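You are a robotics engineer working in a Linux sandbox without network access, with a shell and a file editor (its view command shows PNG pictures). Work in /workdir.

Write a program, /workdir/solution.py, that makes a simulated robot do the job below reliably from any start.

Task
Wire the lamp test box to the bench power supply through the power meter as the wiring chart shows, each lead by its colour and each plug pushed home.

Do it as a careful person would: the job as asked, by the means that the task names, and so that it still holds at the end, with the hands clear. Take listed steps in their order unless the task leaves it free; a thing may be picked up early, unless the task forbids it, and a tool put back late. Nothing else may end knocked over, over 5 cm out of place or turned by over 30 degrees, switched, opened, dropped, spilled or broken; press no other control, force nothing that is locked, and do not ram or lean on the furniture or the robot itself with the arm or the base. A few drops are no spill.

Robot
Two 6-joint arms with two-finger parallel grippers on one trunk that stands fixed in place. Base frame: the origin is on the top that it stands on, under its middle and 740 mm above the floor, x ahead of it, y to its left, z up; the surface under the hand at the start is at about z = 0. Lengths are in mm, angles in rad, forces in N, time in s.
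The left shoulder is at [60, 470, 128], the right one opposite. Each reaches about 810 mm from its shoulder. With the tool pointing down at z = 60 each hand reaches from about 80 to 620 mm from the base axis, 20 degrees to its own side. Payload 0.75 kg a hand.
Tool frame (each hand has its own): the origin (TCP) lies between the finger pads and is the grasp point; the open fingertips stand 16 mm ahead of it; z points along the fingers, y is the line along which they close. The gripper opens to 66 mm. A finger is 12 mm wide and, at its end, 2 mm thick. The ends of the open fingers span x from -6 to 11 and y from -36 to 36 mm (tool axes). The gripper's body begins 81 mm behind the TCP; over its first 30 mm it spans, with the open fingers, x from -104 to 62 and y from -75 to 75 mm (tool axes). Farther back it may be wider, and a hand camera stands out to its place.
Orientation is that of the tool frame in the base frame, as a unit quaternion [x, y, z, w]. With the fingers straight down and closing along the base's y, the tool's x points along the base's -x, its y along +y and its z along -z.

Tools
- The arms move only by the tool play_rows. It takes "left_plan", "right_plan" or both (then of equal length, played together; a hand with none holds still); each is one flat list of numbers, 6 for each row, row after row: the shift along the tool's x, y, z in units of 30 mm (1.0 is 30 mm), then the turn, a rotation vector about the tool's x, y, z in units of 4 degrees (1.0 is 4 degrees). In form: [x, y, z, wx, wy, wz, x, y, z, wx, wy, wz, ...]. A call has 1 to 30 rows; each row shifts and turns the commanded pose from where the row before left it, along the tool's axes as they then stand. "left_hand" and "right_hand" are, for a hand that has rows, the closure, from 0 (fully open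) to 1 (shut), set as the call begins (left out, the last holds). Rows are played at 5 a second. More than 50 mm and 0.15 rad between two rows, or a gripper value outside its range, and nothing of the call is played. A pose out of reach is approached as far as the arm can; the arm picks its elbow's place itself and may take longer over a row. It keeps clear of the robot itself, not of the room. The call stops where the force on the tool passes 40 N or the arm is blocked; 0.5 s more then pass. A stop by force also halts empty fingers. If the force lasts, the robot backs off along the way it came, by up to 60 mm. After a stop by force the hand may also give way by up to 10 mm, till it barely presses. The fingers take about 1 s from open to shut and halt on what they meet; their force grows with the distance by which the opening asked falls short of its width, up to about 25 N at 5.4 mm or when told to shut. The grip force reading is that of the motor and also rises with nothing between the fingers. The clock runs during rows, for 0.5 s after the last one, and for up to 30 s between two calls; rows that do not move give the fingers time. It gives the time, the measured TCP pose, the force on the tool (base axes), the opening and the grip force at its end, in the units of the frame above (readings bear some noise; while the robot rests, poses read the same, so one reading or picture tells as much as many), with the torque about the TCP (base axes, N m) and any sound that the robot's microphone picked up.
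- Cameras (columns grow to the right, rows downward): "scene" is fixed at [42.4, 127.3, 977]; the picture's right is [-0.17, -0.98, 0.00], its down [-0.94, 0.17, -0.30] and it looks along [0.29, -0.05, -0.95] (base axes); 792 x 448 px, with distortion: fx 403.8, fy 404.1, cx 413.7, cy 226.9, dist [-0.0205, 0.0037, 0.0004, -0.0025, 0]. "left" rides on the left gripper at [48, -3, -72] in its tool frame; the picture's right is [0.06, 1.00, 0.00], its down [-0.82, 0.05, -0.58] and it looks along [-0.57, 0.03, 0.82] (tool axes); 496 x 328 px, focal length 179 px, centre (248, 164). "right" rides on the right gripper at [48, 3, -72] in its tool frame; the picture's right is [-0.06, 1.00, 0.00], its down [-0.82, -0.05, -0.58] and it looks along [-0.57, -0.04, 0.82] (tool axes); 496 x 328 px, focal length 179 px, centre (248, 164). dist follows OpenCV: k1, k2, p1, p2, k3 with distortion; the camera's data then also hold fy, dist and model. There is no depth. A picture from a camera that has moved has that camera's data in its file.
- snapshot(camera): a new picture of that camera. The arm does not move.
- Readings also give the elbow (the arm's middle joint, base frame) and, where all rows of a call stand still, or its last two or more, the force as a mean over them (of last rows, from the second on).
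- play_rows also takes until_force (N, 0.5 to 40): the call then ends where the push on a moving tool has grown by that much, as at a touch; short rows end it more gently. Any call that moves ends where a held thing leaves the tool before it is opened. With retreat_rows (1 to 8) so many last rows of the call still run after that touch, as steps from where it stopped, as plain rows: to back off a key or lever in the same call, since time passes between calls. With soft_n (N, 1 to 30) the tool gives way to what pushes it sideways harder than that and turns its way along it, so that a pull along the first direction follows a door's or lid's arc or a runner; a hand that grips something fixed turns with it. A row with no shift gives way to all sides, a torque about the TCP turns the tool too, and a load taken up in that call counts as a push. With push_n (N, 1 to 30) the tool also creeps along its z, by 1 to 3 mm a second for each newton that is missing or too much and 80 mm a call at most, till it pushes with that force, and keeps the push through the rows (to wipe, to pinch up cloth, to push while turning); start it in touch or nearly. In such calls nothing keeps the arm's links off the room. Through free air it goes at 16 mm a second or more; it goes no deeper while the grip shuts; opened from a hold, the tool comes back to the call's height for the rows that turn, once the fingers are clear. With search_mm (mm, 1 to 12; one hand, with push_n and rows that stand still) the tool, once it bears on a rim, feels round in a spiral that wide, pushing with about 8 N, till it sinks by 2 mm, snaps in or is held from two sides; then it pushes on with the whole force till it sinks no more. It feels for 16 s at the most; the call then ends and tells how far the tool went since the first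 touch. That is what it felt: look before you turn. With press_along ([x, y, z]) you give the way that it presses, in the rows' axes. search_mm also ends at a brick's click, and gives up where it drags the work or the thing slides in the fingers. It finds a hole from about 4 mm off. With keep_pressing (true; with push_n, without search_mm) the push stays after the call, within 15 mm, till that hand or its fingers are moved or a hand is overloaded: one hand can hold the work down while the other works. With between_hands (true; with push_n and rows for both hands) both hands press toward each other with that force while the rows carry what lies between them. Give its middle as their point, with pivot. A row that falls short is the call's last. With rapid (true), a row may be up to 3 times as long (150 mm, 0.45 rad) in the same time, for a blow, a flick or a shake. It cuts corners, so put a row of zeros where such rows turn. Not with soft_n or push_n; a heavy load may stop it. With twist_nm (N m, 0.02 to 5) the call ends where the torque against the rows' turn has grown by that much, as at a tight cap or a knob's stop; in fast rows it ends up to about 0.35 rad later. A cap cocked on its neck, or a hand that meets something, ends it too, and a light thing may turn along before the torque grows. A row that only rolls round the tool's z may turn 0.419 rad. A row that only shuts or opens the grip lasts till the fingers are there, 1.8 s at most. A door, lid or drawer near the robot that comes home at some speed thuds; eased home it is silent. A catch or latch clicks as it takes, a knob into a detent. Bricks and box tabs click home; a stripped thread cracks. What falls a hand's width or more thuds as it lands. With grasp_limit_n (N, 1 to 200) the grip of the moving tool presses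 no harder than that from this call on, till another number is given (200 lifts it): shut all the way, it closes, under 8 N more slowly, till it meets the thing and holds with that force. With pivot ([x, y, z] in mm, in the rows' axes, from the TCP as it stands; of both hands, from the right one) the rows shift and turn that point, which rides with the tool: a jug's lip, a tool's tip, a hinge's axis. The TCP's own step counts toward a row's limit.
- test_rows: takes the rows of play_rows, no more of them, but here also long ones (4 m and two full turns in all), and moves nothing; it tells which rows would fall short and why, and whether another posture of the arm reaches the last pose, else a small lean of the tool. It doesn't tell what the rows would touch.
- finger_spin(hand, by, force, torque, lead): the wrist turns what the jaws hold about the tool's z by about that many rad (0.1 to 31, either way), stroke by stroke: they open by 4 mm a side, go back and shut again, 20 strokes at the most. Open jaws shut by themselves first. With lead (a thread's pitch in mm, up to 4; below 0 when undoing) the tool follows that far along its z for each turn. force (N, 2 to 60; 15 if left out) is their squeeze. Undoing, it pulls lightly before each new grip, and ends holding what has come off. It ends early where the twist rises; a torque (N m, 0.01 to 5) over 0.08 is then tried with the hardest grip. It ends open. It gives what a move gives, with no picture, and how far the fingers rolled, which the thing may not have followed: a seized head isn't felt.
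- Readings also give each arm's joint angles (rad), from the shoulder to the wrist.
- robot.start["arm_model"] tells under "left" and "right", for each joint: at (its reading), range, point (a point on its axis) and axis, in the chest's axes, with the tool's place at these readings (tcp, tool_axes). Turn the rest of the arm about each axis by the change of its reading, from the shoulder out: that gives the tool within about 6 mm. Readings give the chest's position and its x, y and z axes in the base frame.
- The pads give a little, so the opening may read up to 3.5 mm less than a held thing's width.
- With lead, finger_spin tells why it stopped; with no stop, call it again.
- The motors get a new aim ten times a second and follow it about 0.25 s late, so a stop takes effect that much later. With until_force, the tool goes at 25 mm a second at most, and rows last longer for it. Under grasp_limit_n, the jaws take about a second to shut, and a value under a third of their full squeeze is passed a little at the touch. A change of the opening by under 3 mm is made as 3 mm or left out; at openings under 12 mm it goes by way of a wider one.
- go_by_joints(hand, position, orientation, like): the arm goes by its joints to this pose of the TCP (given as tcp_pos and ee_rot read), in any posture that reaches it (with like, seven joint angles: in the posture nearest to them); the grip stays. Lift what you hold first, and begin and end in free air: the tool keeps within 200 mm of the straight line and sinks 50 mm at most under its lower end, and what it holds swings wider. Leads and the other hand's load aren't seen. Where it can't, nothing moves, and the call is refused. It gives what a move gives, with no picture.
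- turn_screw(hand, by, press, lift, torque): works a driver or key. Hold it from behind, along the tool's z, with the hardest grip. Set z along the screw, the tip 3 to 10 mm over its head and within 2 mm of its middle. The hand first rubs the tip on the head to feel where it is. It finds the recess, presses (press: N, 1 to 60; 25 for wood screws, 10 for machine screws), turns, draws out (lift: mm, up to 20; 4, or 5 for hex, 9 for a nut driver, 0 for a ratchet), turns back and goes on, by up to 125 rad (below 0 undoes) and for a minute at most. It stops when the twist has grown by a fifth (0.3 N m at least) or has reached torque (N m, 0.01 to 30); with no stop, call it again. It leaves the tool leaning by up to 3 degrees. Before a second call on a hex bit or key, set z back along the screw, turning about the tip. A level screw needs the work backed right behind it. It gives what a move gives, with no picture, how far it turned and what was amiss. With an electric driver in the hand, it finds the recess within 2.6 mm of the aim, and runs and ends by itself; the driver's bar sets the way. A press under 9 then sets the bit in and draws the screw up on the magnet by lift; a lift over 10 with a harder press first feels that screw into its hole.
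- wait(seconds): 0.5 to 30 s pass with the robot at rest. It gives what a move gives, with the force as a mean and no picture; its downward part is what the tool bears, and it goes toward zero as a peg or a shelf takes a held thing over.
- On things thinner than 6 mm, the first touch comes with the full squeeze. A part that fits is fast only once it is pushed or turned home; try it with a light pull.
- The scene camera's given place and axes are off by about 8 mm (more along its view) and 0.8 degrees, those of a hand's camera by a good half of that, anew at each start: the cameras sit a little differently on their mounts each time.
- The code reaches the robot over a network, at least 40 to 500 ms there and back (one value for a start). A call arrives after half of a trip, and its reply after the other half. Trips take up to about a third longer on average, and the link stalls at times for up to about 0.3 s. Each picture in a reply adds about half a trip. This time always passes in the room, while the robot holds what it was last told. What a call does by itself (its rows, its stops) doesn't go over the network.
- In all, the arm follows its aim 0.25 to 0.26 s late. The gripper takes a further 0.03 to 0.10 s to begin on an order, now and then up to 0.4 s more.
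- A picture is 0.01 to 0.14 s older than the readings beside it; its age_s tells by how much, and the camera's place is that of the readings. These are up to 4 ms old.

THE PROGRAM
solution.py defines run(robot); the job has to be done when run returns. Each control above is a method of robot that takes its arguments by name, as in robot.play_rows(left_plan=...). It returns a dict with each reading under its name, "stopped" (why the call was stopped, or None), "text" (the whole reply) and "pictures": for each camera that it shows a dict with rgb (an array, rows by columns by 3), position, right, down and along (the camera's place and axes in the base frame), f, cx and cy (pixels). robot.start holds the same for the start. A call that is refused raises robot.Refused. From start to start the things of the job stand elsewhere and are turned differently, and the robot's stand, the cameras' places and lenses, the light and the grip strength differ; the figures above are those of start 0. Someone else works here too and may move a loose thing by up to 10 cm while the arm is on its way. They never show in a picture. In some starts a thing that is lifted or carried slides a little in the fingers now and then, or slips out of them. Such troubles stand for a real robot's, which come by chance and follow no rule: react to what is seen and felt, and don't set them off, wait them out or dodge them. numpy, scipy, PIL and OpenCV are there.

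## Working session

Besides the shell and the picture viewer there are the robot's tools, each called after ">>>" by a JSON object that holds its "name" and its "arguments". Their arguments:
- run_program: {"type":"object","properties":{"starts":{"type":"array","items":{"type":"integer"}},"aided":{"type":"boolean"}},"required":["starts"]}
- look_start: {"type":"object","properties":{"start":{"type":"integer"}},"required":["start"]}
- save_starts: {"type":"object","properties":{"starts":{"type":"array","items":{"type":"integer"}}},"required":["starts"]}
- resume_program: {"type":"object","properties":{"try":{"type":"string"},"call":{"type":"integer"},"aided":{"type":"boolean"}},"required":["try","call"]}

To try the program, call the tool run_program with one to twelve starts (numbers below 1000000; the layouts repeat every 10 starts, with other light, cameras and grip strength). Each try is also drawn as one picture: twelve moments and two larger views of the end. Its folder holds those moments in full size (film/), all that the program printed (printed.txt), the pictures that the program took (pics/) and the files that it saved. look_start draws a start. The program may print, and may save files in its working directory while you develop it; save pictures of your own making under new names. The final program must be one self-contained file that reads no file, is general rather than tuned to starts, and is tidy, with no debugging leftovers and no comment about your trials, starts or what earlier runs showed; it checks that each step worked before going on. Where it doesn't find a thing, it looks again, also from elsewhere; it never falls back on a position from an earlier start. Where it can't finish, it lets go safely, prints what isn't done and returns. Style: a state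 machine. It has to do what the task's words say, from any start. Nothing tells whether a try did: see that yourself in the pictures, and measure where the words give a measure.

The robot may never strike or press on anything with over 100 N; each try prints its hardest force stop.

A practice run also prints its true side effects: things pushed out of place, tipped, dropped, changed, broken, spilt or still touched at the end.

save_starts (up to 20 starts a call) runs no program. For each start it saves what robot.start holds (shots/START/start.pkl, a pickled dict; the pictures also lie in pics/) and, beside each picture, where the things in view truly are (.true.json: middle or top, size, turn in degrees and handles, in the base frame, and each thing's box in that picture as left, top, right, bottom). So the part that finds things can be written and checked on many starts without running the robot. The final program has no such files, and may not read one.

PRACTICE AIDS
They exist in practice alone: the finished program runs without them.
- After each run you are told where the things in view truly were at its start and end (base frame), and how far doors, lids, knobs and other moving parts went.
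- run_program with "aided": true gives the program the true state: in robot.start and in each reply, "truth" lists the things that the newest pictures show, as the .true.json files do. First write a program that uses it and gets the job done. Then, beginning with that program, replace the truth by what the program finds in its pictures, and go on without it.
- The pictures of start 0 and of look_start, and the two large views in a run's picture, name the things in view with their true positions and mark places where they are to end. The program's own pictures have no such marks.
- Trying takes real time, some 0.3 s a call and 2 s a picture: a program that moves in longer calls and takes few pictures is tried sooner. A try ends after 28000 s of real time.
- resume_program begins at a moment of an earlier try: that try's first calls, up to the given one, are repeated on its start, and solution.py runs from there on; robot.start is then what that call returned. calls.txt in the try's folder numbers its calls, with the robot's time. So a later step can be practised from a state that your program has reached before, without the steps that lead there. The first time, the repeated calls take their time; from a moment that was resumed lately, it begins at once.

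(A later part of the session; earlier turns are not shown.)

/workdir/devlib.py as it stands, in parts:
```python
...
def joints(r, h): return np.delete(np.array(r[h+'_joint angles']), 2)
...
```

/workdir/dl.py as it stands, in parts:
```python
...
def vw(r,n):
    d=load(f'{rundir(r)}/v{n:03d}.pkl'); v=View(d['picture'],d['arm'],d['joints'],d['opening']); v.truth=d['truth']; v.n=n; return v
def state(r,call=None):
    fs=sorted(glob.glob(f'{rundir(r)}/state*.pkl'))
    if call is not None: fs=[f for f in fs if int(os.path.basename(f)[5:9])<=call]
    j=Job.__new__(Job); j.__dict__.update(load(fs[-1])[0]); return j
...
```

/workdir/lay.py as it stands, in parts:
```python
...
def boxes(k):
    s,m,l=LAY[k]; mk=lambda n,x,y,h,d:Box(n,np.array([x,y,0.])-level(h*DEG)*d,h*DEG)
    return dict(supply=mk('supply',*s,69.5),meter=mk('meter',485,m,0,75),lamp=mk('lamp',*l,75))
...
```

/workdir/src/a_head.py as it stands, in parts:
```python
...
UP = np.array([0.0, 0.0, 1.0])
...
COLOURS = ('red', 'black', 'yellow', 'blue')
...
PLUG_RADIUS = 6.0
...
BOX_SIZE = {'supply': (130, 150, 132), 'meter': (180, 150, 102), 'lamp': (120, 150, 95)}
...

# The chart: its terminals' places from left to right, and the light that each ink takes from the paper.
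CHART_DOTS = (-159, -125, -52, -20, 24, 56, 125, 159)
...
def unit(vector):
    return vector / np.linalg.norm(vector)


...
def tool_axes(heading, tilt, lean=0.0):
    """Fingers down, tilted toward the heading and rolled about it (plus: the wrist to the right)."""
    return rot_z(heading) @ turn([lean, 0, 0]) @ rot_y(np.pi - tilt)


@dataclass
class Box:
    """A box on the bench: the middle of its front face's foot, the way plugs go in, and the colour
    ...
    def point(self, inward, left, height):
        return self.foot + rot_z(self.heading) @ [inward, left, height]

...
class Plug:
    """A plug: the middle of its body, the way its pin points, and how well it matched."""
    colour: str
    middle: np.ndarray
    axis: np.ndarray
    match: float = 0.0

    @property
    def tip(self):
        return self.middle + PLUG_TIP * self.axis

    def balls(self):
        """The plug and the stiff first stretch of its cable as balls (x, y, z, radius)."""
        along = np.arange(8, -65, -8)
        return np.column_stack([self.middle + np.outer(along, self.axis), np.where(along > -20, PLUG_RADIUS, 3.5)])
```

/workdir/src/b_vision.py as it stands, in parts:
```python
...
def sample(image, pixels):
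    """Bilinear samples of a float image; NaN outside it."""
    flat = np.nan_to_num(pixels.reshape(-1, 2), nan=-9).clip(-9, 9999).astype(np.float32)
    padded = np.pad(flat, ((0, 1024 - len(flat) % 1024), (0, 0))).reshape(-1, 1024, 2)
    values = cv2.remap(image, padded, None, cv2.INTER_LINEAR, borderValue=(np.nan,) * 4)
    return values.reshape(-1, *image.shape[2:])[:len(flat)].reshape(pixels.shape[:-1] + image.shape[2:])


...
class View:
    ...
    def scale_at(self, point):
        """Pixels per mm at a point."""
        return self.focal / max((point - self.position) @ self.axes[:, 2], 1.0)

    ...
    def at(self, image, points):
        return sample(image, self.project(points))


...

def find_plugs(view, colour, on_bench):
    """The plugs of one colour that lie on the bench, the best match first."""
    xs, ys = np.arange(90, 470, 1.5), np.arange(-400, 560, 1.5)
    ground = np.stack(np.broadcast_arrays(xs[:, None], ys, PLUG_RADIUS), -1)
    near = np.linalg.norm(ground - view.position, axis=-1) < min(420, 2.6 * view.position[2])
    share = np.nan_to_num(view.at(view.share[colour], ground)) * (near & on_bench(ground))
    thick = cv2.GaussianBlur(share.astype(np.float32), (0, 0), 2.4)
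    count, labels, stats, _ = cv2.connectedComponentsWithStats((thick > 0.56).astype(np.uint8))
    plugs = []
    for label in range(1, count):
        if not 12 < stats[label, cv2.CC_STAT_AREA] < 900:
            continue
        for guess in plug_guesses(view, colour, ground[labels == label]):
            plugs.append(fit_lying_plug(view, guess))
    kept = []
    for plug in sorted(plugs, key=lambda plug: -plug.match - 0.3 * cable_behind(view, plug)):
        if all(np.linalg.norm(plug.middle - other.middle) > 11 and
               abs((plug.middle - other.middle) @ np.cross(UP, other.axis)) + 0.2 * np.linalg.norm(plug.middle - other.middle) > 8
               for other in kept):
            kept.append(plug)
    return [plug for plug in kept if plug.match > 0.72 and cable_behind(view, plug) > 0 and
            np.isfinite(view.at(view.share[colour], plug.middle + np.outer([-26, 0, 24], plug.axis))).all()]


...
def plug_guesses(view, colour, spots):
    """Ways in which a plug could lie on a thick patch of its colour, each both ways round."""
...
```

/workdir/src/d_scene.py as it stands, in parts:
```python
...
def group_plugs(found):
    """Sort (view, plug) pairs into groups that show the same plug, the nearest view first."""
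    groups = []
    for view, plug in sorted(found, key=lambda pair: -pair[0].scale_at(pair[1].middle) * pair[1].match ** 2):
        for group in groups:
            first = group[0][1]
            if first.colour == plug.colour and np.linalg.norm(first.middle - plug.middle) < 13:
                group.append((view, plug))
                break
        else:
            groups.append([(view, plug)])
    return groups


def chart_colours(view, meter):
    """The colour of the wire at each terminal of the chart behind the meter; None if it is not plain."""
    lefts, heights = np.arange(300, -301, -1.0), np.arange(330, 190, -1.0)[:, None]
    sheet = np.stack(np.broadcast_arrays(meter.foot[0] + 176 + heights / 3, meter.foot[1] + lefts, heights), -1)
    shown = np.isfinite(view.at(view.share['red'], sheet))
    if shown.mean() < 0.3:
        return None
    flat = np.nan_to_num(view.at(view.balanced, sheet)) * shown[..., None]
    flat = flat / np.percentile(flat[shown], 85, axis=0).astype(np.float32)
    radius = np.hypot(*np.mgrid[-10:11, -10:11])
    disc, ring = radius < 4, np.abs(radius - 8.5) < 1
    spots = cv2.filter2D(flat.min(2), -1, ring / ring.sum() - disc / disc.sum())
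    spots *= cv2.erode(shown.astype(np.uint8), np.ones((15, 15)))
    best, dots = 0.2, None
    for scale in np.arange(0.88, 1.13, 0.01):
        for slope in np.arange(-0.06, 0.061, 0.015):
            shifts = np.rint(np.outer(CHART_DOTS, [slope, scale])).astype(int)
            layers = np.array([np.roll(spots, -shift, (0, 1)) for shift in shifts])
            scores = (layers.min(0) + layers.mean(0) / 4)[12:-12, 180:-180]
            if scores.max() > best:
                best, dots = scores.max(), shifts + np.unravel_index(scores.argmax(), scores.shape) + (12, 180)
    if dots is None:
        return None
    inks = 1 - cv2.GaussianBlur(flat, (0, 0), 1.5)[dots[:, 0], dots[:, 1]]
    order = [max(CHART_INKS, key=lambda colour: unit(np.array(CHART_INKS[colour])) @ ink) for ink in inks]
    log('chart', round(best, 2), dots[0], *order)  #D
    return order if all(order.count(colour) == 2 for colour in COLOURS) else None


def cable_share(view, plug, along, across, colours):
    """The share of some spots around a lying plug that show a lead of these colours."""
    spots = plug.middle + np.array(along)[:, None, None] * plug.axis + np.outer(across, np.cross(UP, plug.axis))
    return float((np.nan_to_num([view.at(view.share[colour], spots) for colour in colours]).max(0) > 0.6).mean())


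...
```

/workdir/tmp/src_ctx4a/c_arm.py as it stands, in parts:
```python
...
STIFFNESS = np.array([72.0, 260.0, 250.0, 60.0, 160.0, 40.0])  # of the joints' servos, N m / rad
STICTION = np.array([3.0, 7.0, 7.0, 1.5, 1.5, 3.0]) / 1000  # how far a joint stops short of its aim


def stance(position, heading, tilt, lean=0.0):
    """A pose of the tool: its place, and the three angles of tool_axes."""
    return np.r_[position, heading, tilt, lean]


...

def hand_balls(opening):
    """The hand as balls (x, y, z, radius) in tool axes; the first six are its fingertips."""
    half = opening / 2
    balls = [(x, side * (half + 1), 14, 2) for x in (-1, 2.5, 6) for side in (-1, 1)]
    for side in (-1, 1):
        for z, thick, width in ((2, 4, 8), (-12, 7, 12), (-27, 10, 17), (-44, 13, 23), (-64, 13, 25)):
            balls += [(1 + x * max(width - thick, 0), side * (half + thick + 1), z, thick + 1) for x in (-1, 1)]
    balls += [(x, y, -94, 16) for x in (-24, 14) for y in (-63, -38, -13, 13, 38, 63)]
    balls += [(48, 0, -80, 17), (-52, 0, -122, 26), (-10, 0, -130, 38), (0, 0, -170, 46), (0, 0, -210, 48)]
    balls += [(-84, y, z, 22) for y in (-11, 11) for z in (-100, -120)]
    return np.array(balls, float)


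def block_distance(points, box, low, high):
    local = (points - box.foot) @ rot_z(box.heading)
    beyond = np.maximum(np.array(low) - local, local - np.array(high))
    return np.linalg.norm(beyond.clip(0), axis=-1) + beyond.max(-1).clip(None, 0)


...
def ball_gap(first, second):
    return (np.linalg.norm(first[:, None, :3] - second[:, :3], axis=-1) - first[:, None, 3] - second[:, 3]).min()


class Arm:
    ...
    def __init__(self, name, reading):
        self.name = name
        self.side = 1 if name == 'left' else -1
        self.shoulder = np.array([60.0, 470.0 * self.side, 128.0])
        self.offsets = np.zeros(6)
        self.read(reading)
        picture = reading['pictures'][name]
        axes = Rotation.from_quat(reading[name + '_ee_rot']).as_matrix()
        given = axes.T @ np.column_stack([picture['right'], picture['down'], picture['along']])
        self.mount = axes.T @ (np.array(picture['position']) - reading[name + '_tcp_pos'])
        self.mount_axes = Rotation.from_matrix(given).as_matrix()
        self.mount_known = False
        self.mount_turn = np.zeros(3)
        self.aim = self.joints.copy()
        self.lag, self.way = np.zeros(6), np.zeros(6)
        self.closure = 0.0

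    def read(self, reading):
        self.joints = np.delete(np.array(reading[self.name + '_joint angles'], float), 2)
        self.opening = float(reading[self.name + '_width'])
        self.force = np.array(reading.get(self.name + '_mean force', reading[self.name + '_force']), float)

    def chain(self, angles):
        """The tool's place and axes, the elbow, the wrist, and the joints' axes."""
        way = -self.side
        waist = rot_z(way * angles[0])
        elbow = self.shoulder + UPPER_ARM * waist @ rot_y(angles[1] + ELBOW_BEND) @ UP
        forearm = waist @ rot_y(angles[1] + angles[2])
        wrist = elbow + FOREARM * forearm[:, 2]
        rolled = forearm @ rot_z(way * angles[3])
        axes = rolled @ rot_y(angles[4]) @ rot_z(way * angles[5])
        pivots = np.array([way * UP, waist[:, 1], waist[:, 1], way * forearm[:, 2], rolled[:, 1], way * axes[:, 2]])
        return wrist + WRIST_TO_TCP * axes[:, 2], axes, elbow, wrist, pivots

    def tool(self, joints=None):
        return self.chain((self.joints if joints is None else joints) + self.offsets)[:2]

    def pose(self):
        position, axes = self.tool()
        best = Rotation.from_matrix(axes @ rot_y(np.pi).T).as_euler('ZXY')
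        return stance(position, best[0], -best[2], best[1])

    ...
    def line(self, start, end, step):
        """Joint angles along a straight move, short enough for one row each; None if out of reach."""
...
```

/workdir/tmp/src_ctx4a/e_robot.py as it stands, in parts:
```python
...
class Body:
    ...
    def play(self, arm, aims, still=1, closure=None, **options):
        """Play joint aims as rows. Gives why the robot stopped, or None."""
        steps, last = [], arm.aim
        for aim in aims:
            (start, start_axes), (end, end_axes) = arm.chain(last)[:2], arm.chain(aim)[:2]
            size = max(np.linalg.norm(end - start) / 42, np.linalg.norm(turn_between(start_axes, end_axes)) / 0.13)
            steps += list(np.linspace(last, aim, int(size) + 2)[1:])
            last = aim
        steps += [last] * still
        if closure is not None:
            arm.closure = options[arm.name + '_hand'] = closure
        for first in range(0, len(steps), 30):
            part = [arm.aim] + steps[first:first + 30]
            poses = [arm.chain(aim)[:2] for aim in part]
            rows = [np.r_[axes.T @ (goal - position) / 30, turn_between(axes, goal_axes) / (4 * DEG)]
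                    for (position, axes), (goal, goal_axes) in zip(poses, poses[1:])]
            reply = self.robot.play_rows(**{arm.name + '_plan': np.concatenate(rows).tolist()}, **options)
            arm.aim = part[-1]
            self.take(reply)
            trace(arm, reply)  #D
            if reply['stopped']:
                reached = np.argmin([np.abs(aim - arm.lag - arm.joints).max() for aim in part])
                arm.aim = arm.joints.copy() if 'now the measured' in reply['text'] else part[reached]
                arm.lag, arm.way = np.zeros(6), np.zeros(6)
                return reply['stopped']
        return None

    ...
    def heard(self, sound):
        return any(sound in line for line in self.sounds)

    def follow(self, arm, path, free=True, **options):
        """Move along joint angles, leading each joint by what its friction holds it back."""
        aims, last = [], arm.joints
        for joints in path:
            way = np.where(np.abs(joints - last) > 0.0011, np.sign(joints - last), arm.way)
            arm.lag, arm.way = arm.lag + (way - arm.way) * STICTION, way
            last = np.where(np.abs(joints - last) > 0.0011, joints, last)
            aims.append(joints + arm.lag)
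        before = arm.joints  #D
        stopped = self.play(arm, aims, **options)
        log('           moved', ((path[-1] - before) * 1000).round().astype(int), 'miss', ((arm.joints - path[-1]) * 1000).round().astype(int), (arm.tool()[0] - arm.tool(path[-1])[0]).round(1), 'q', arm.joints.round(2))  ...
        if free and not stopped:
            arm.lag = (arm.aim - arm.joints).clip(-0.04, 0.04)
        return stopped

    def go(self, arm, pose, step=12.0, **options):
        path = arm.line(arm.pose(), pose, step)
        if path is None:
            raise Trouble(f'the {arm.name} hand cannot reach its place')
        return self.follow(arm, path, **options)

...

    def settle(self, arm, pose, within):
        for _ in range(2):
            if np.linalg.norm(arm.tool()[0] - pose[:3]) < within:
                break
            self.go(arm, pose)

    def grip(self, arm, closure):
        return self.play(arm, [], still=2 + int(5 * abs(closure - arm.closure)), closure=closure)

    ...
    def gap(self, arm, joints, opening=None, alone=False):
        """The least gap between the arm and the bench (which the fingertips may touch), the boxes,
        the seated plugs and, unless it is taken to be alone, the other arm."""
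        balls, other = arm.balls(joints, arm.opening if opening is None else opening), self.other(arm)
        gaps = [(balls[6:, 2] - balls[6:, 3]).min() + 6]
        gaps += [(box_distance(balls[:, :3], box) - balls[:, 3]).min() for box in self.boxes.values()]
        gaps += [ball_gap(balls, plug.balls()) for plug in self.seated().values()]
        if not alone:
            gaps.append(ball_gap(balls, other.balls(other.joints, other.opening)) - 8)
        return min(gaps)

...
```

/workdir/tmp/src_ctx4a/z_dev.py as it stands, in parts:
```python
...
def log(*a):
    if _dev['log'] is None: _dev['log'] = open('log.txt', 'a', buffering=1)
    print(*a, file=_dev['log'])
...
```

```bash
cd /workdir && python - <<'E'
def sub(p, pairs):
    s=open(p).read()
    for a,b in pairs:
        if isinstance(a,tuple): a=s[s.index(a[0]):s.index(a[1])]
        assert s.count(a)==1,(p,a[:60],s.count(a))
        s=s.replace(a,b)
    open(p,'w').write(s)
open('ed.py','w').write('''def sub(p, pairs):
    p='/workdir/src/'+p; s=open(p).read()
    for a,b in pairs:
        if isinstance(a,tuple): i=s.index(a[0]); a=s[i:s.index(a[1],i)]
        assert s.count(a)==1,(p,a[:60],s.count(a))
        s=s.replace(a,b)
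    open(p,'w').write(s)
''')
from ed import sub
sub('a_head.py',[
('''    """A plug: the middle of its body, the way its pin points, and how well it matched."""
    colour: str
    middle: np.ndarray
    axis: np.ndarray
    match: float = 0.0
''','''    """A plug: the middle of its body and the way its pin points. Of one seen in a picture also how well
    it matched, how clearly it showed, and how much of each lead lies in the way of taking it."""
    colour: str
    middle: np.ndarray
    axis: np.ndarray
    match: float = 0.0
    clearness: float = 0.0
    clutter: dict = field(default_factory=dict)
'''),
("@dataclass\nclass Plug","@dataclass(eq=False)\nclass Plug"),
('''        along = np.arange(8, -65, -8)
''','''        along = np.arange(8, -41, -8)
'''),
('''    def balls(self):
''','''    def points(self, *along):
        return self.middle + np.outer(along, self.axis)

    def balls(self):
'''),
("np.column_stack([self.middle + np.outer(along, self.axis), np.where","np.column_stack([self.points(*along), np.where"),
('''# The chart: its''','''# The part of the bench on which leads are looked for, as a grid of points.
BENCH_STEP = 1.5
BENCH = np.stack(np.broadcast_arrays(np.arange(90, 470, BENCH_STEP)[:, None], np.arange(-400, 560, BENCH_STEP), PLUG_RADIUS), -1)

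# The chart: its'''),
])
sub('b_vision.py',[
(('def find_plugs(','    thick = cv2'),'''def find_plugs(view, colour, shown):
    """The plugs of one colour that lie on the shown part of the bench, the best match first."""
    share = np.nan_to_num(view.at(view.share[colour], BENCH)) * shown
'''),
("plug_guesses(view, colour, ground[labels == label])","plug_guesses(view, colour, BENCH[labels == label])"),
("plug.middle + np.outer([-26, 0, 24], plug.axis)","plug.points(-26, 0, 24)"),
])
sub('d_scene.py',[
("sorted(found, key=lambda pair: -pair[0].scale_at(pair[1].middle) * pair[1].match ** 2)","sorted(found, key=lambda pair: -pair[1].clearness)"),
(('def cable_share(','@dataclass\nclass Grip'),'''def cable_share(view, plug, along, across, colour):
    """The share of some spots around a lying plug that show a lead of this colour."""
    spots = plug.points(*along)[:, None] + np.outer(across, np.cross(UP, plug.axis))
    return float((np.nan_to_num(view.at(view.share[colour], spots)) > 0.6).mean())


def clutter(view, plug):
    """How much of each lead lies where the fingers must go, or across the plug."""
    shares = {colour: cable_share(view, plug, range(-15, 8), (-14, -12, -10, 10, 12, 14), colour) for colour in COLOURS}
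    for colour in set(COLOURS) - {plug.colour}:
        shares[colour] += cable_share(view, plug, range(-15, 12), (-3, 0, 3), colour)
        shares[colour] += 0.5 * min(cable_share(view, plug, range(12, 29), (across,), colour) for across in (-6, 6))
    return shares


class Bench:
    """Where the leads lie: their loose plugs, and a map of each colour."""

    def __init__(self, body):
        self.body = body
        self.loose = {colour: [] for colour in COLOURS}
        self.cables = {colour: np.zeros(BENCH.shape[:2], bool) for colour in COLOURS}

    def open_ground(self):
        """The part of the map that lies in front of the boxes or beside them."""
        ground = np.ones(BENCH.shape[:2], bool)
        for box in self.body.boxes.values():
            width, depth, _ = BOX_SIZE[box.name]
            ground &= block_distance(BENCH, box, (0, -width / 2, -50), (depth + 200, width / 2, 50)) > 1
        return ground

    def shown(self, view):
        near = np.linalg.norm(BENCH - view.position, axis=-1) < min(420, 2.6 * view.position[2])
        return near & self.open_ground() & np.isfinite(view.at(view.share['red'], BENCH))

    def plugs_in(self, view, colours=COLOURS):
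        """The loose plugs in a picture."""
        shown, seated = self.shown(view), self.body.seated().values()
        plugs = [plug for colour in colours for plug in find_plugs(view, colour, shown)
                 if all(np.linalg.norm(np.cross(unit(plug.middle - view.position), home.middle - view.position)) > 11
                        for home in seated if home.colour == colour)]
        for plug in plugs:
            plug.clearness, plug.clutter = view.scale_at(plug.middle) * plug.match ** 2, clutter(view, plug)
        return plugs

    def note(self, view, plugs):
        """Bring the map and the lists of plugs up to date with a picture."""
        shown = self.shown(view)
        for colour in COLOURS:
            self.cables[colour][shown] = view.at(view.share[colour], BENCH)[shown] > 0.55
            still_there = [plug for plug in self.loose[colour] if not view.at(view.share[colour], plug.points(-8, 0, 8)).max() < 0.3]
            known = [(view, plug) for plug in plugs + still_there if plug.colour == colour]
            self.loose[colour] = [group[0][1] for group in group_plugs(known)]

    def forget(self, colour):
        """Look for a lead afresh, and let new sightings of the others count for more than the old ones."""
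        self.loose[colour] = []
        self.cables[colour][:] = False
        for plug in itertools.chain(*self.loose.values()):
            plug.clearness /= 2

    def clearance(self, colour, points):
        """How far points lie from the other leads, the boxes and the map's rim."""
        taken = ~self.open_ground() | np.any([self.cables[other] for other in COLOURS if other != colour], 0)
        distance = BENCH_STEP * cv2.distanceTransform((~taken).astype(np.uint8), cv2.DIST_L2, 3)
        return np.nan_to_num(sample(distance, (points - BENCH[0, 0])[..., 1::-1] / BENCH_STEP))


'''),
])
sub('c_arm.py',[
("STICTION = np.array([3.0, 7.0, 7.0, 1.5, 1.5, 3.0]) / 1000  # how far a joint stops short of its aim\n",
 "STICTION = np.array([3.0, 7.0, 7.0, 1.5, 1.5, 3.0]) / 1000  # how far a joint stops short of its aim\nSLACK = np.array([8.0, 16.0, 18.0, 20.0, 20.0, 20.0]) / 1000  # the most that a free joint rests off its aim\nTRUNK = np.array([(40, 0, height, 25) for height in range(20, 420, 30)], float)  # as balls (x, y, z, radius)\n"),
('''def hand_balls(''','''def turned_about(pose, pivot, heading, tilt):
    """A pose whose heading and tilt are changed by turning about a point."""
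    angles = pose[3:] + [heading, tilt, 0]
    return stance(pivot + tool_axes(*angles) @ tool_axes(*pose[3:]).T @ (pose[:3] - pivot), *angles)


def hand_balls('''),
])
sub('e_robot.py',[
('''                arm.aim = arm.joints.copy() if 'now the measured' in reply['text'] else part[reached]
                arm.lag, arm.way = np.zeros(6), np.zeros(6)
                return reply['stopped']
''','''                arm.aim = part[reached]
                if 'now the measured' in reply['text']:
                    self.left.let_go()
                    self.right.let_go()
                return reply['stopped']
'''),
("        return any(sound in line for line in self.sounds)\n","        \"\"\"How often a sound has been heard so far.\"\"\"\n        return sum(line.count(sound) for line in self.sounds)\n"),
("            arm.lag = (arm.aim - arm.joints).clip(-0.04, 0.04)\n","            arm.lag = (arm.aim - arm.joints).clip(-SLACK, SLACK)\n            arm.aim = arm.joints + arm.lag\n"),
(('    def settle(','    def grip('),'''    def settle(self, arm, pose, within):
        """Close in on a pose. Gives how far from it the tool rests."""
        for _ in range(2):
            if np.linalg.norm(arm.tool()[0] - pose[:3]) < within or self.go(arm, pose, until_force=18):
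                break
        return np.linalg.norm(arm.tool()[0] - pose[:3])

'''),
("        the seated plugs and, unless","        the trunk, the seated plugs and, unless"),
("        gaps = [(balls[6:, 2] - balls[6:, 3]).min() + 6]\n","        gaps = [(balls[6:, 2] - balls[6:, 3]).min() + 6, ball_gap(balls, TRUNK)]\n"),
])
sub('c_arm.py',[
('''    def chain(self''','''    def let_go(self):
        """The robot has given up its aim, and holds the arm where it stands."""
        self.aim, self.lag, self.way = self.joints.copy(), np.zeros(6), np.zeros(6)

    def chain(self'''),
('''        self.aim = self.joints.copy()
        self.lag, self.way = np.zeros(6), np.zeros(6)
        self.closure''','''        self.aim, self.lag, self.way = self.joints.copy(), np.zeros(6), np.zeros(6)
        self.closure'''),
])
E
python - <<'E'
import glob,re,numpy as np
A=[]
for s in (10,14,16,18,22):
    L=open(f'/workdir/runs/021_start{s}/log.txt').read().splitlines(); st=''
    for a,b in zip(L,L[1:]):
        if a.startswith('=='): st=a.split()[1]
        if a.startswith('      . ') and 'moved' in b and st in('survey','find_plugs','check_box','line_up','carry','read_chart'):
            A.append([int(x) for x in re.search(r'lead \[(.*?)\]',a).group(1).split()])
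A=np.array(A); print(len(A),np.percentile(A,[0.5,5,50,95,99.5],axis=0))
E
grep -h "chart" runs/021_start1[0-9]/log.txt | grep -v == | cut -c1-90 | head -30; grep -A14 "== read_chart" runs/021_start19/log.txt | grep -v moved | head -14 | cut -c1-100
```

```text
505 [[-12.   -35.88 -27.48 -18.   -16.48 -21.44]
 [ -9.   -23.   -20.    -9.   -12.   -14.  ]
 [ -2.     2.    -6.     4.    -2.    -1.  ]
 [  8.    15.    11.    18.     6.    10.  ]
 [ 15.48  19.    22.48  23.    14.44  16.96]]
chart 0.25 [ 69 144] red black red black yellow blue yellow blue
chart 0.33 [ 71 141] red black red black yellow blue yellow blue
chart 0.29 [ 69 145] red black red black yellow blue yellow blue
chart 0.38 [ 71 144] red black red black yellow blue yellow blue
chart 0.3 [ 70 144] red black red black yellow blue yellow blue
chart 0.39 [ 73 142] red black red black yellow blue yellow blue
chart 0.28 [ 71 139] red black red black yellow blue yellow blue
chart 0.34 [ 71 137] red black red black yellow blue yellow blue
chart 0.28 [ 98 138] red black red black yellow blue yellow blue
chart 0.36 [ 73 137] red black red black yellow blue yellow blue
chart 0.24 [ 96 138] red black red black yellow blue yellow blue
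chart 0.29 [ 72 138] red black red black yellow blue yellow blue
chart 0.27 [ 73 139] red black red black yellow blue yellow blue
chart 0.29 [ 72 139] red black red black yellow blue yellow blue
chart 0.28 [ 70 142] red black red black yellow blue yellow blue
chart 0.36 [ 72 140] red black red black yellow blue yellow blue
chart 0.31 [ 73 138] red black red black yellow blue yellow blue
TROUBLE read_chart the wiring chart could not be read
chart 0.28 [ 72 143] red black red black yellow blue yellow blue
chart 0.33 [ 73 139] red black red black yellow blue yellow blue
== read_chart call 34 t 42.8 real 76
      . 35 l [278.4  47.7 156.8] lead [  3 -18   9   5  -2  -5] F [ 2.36 -7.27  0.32] w 66.0
      * 36 v017 left
      . 37 l [339.1  35.3 192.1] lead [-3  0 -3  5 -7 -6] F [-2.94  6.77 -1.56] w 66.0
      * 38 v018 left
      . 39 l [299.4  23.5 195.3] lead [  2 -21   6   6  -1   3] F [ 2.61 -8.51  0.64] w 66.0
      * 40 v019 left
chart 0.31 [ 73 138] red black red black yellow blue yellow blue
      . 41 l [359.2  60.6 195.6] lead [-2  5 -9  5  1 -6] F [-3.07  5.36 -2.41] w 66.0
      * 42 v020 left
      . 43 l [249.2  67.6 168.9] lead [  2 -16   9   6  -3  -1] F [ 1.41 -7.06  0.03] w 66.0
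--
== read_chart call 78 t 114.0 real 148
      . 79 l [277.5  49.  157.5] lead [  3 -16   5   9  -2  -6] F [ 2.52 -7.3  -0.06] w 66.0
```

```bash
cd /workdir && sed -i 's/SLACK = np.array(\[8.0, 16.0, 18.0, 20.0, 20.0, 20.0\])/SLACK = np.array([12.0, 26.0, 24.0, 22.0, 18.0, 20.0])/' src/c_arm.py && sed -i 's/best, dots = 0.2, None/best, dots = 0.1, None/' src/d_scene.py && cat > t22.py <<'E'
from dl import *
for r,ns in (('021_start19',range(1,22)),('021_start15',range(1,19))):
    j=state(r,40)
    for n in ns:
        v=vw(r,n); print(n,end=' '); o=chart_colours(v,j.boxes['meter'])
    print()
E
python t22.py; python mont.py 3 1 runs/021_start19/v0{17,18,19,20,21,14}.png
```

```text
1 2 3 chart 0.11 [78 86] black red black black black black black black
4 5 6 7 8 9 10 chart 0.11 [ 80 219] black black black yellow black black blue black
11 12 13 14 chart 0.1 [76 90] black black black black red black black black
15 16 chart 0.3 [115 147] red black black black yellow blue yellow blue
17 chart 0.16 [ 84 144] black black red black yellow blue black black
18 chart 0.11 [85 74] black black black black red black black black
19 chart 0.31 [ 73 138] red black red black yellow blue yellow blue
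20 chart 0.12 [85 76] black black black black red black black black
21 chart 0.11 [81 79] black black black black red black black black

1 2 3 chart 0.22 [ 89 136] red black red black yellow blue yellow blue
4 5 6 7 8 9 10 11 12 13 14 chart 0.31 [ 54 109] red black red black yellow blue yellow blue
15 16 17 chart 0.28 [ 98 138] red black red black yellow blue yellow blue
18 chart 0.36 [ 73 137] red black red black yellow blue yellow blue
```

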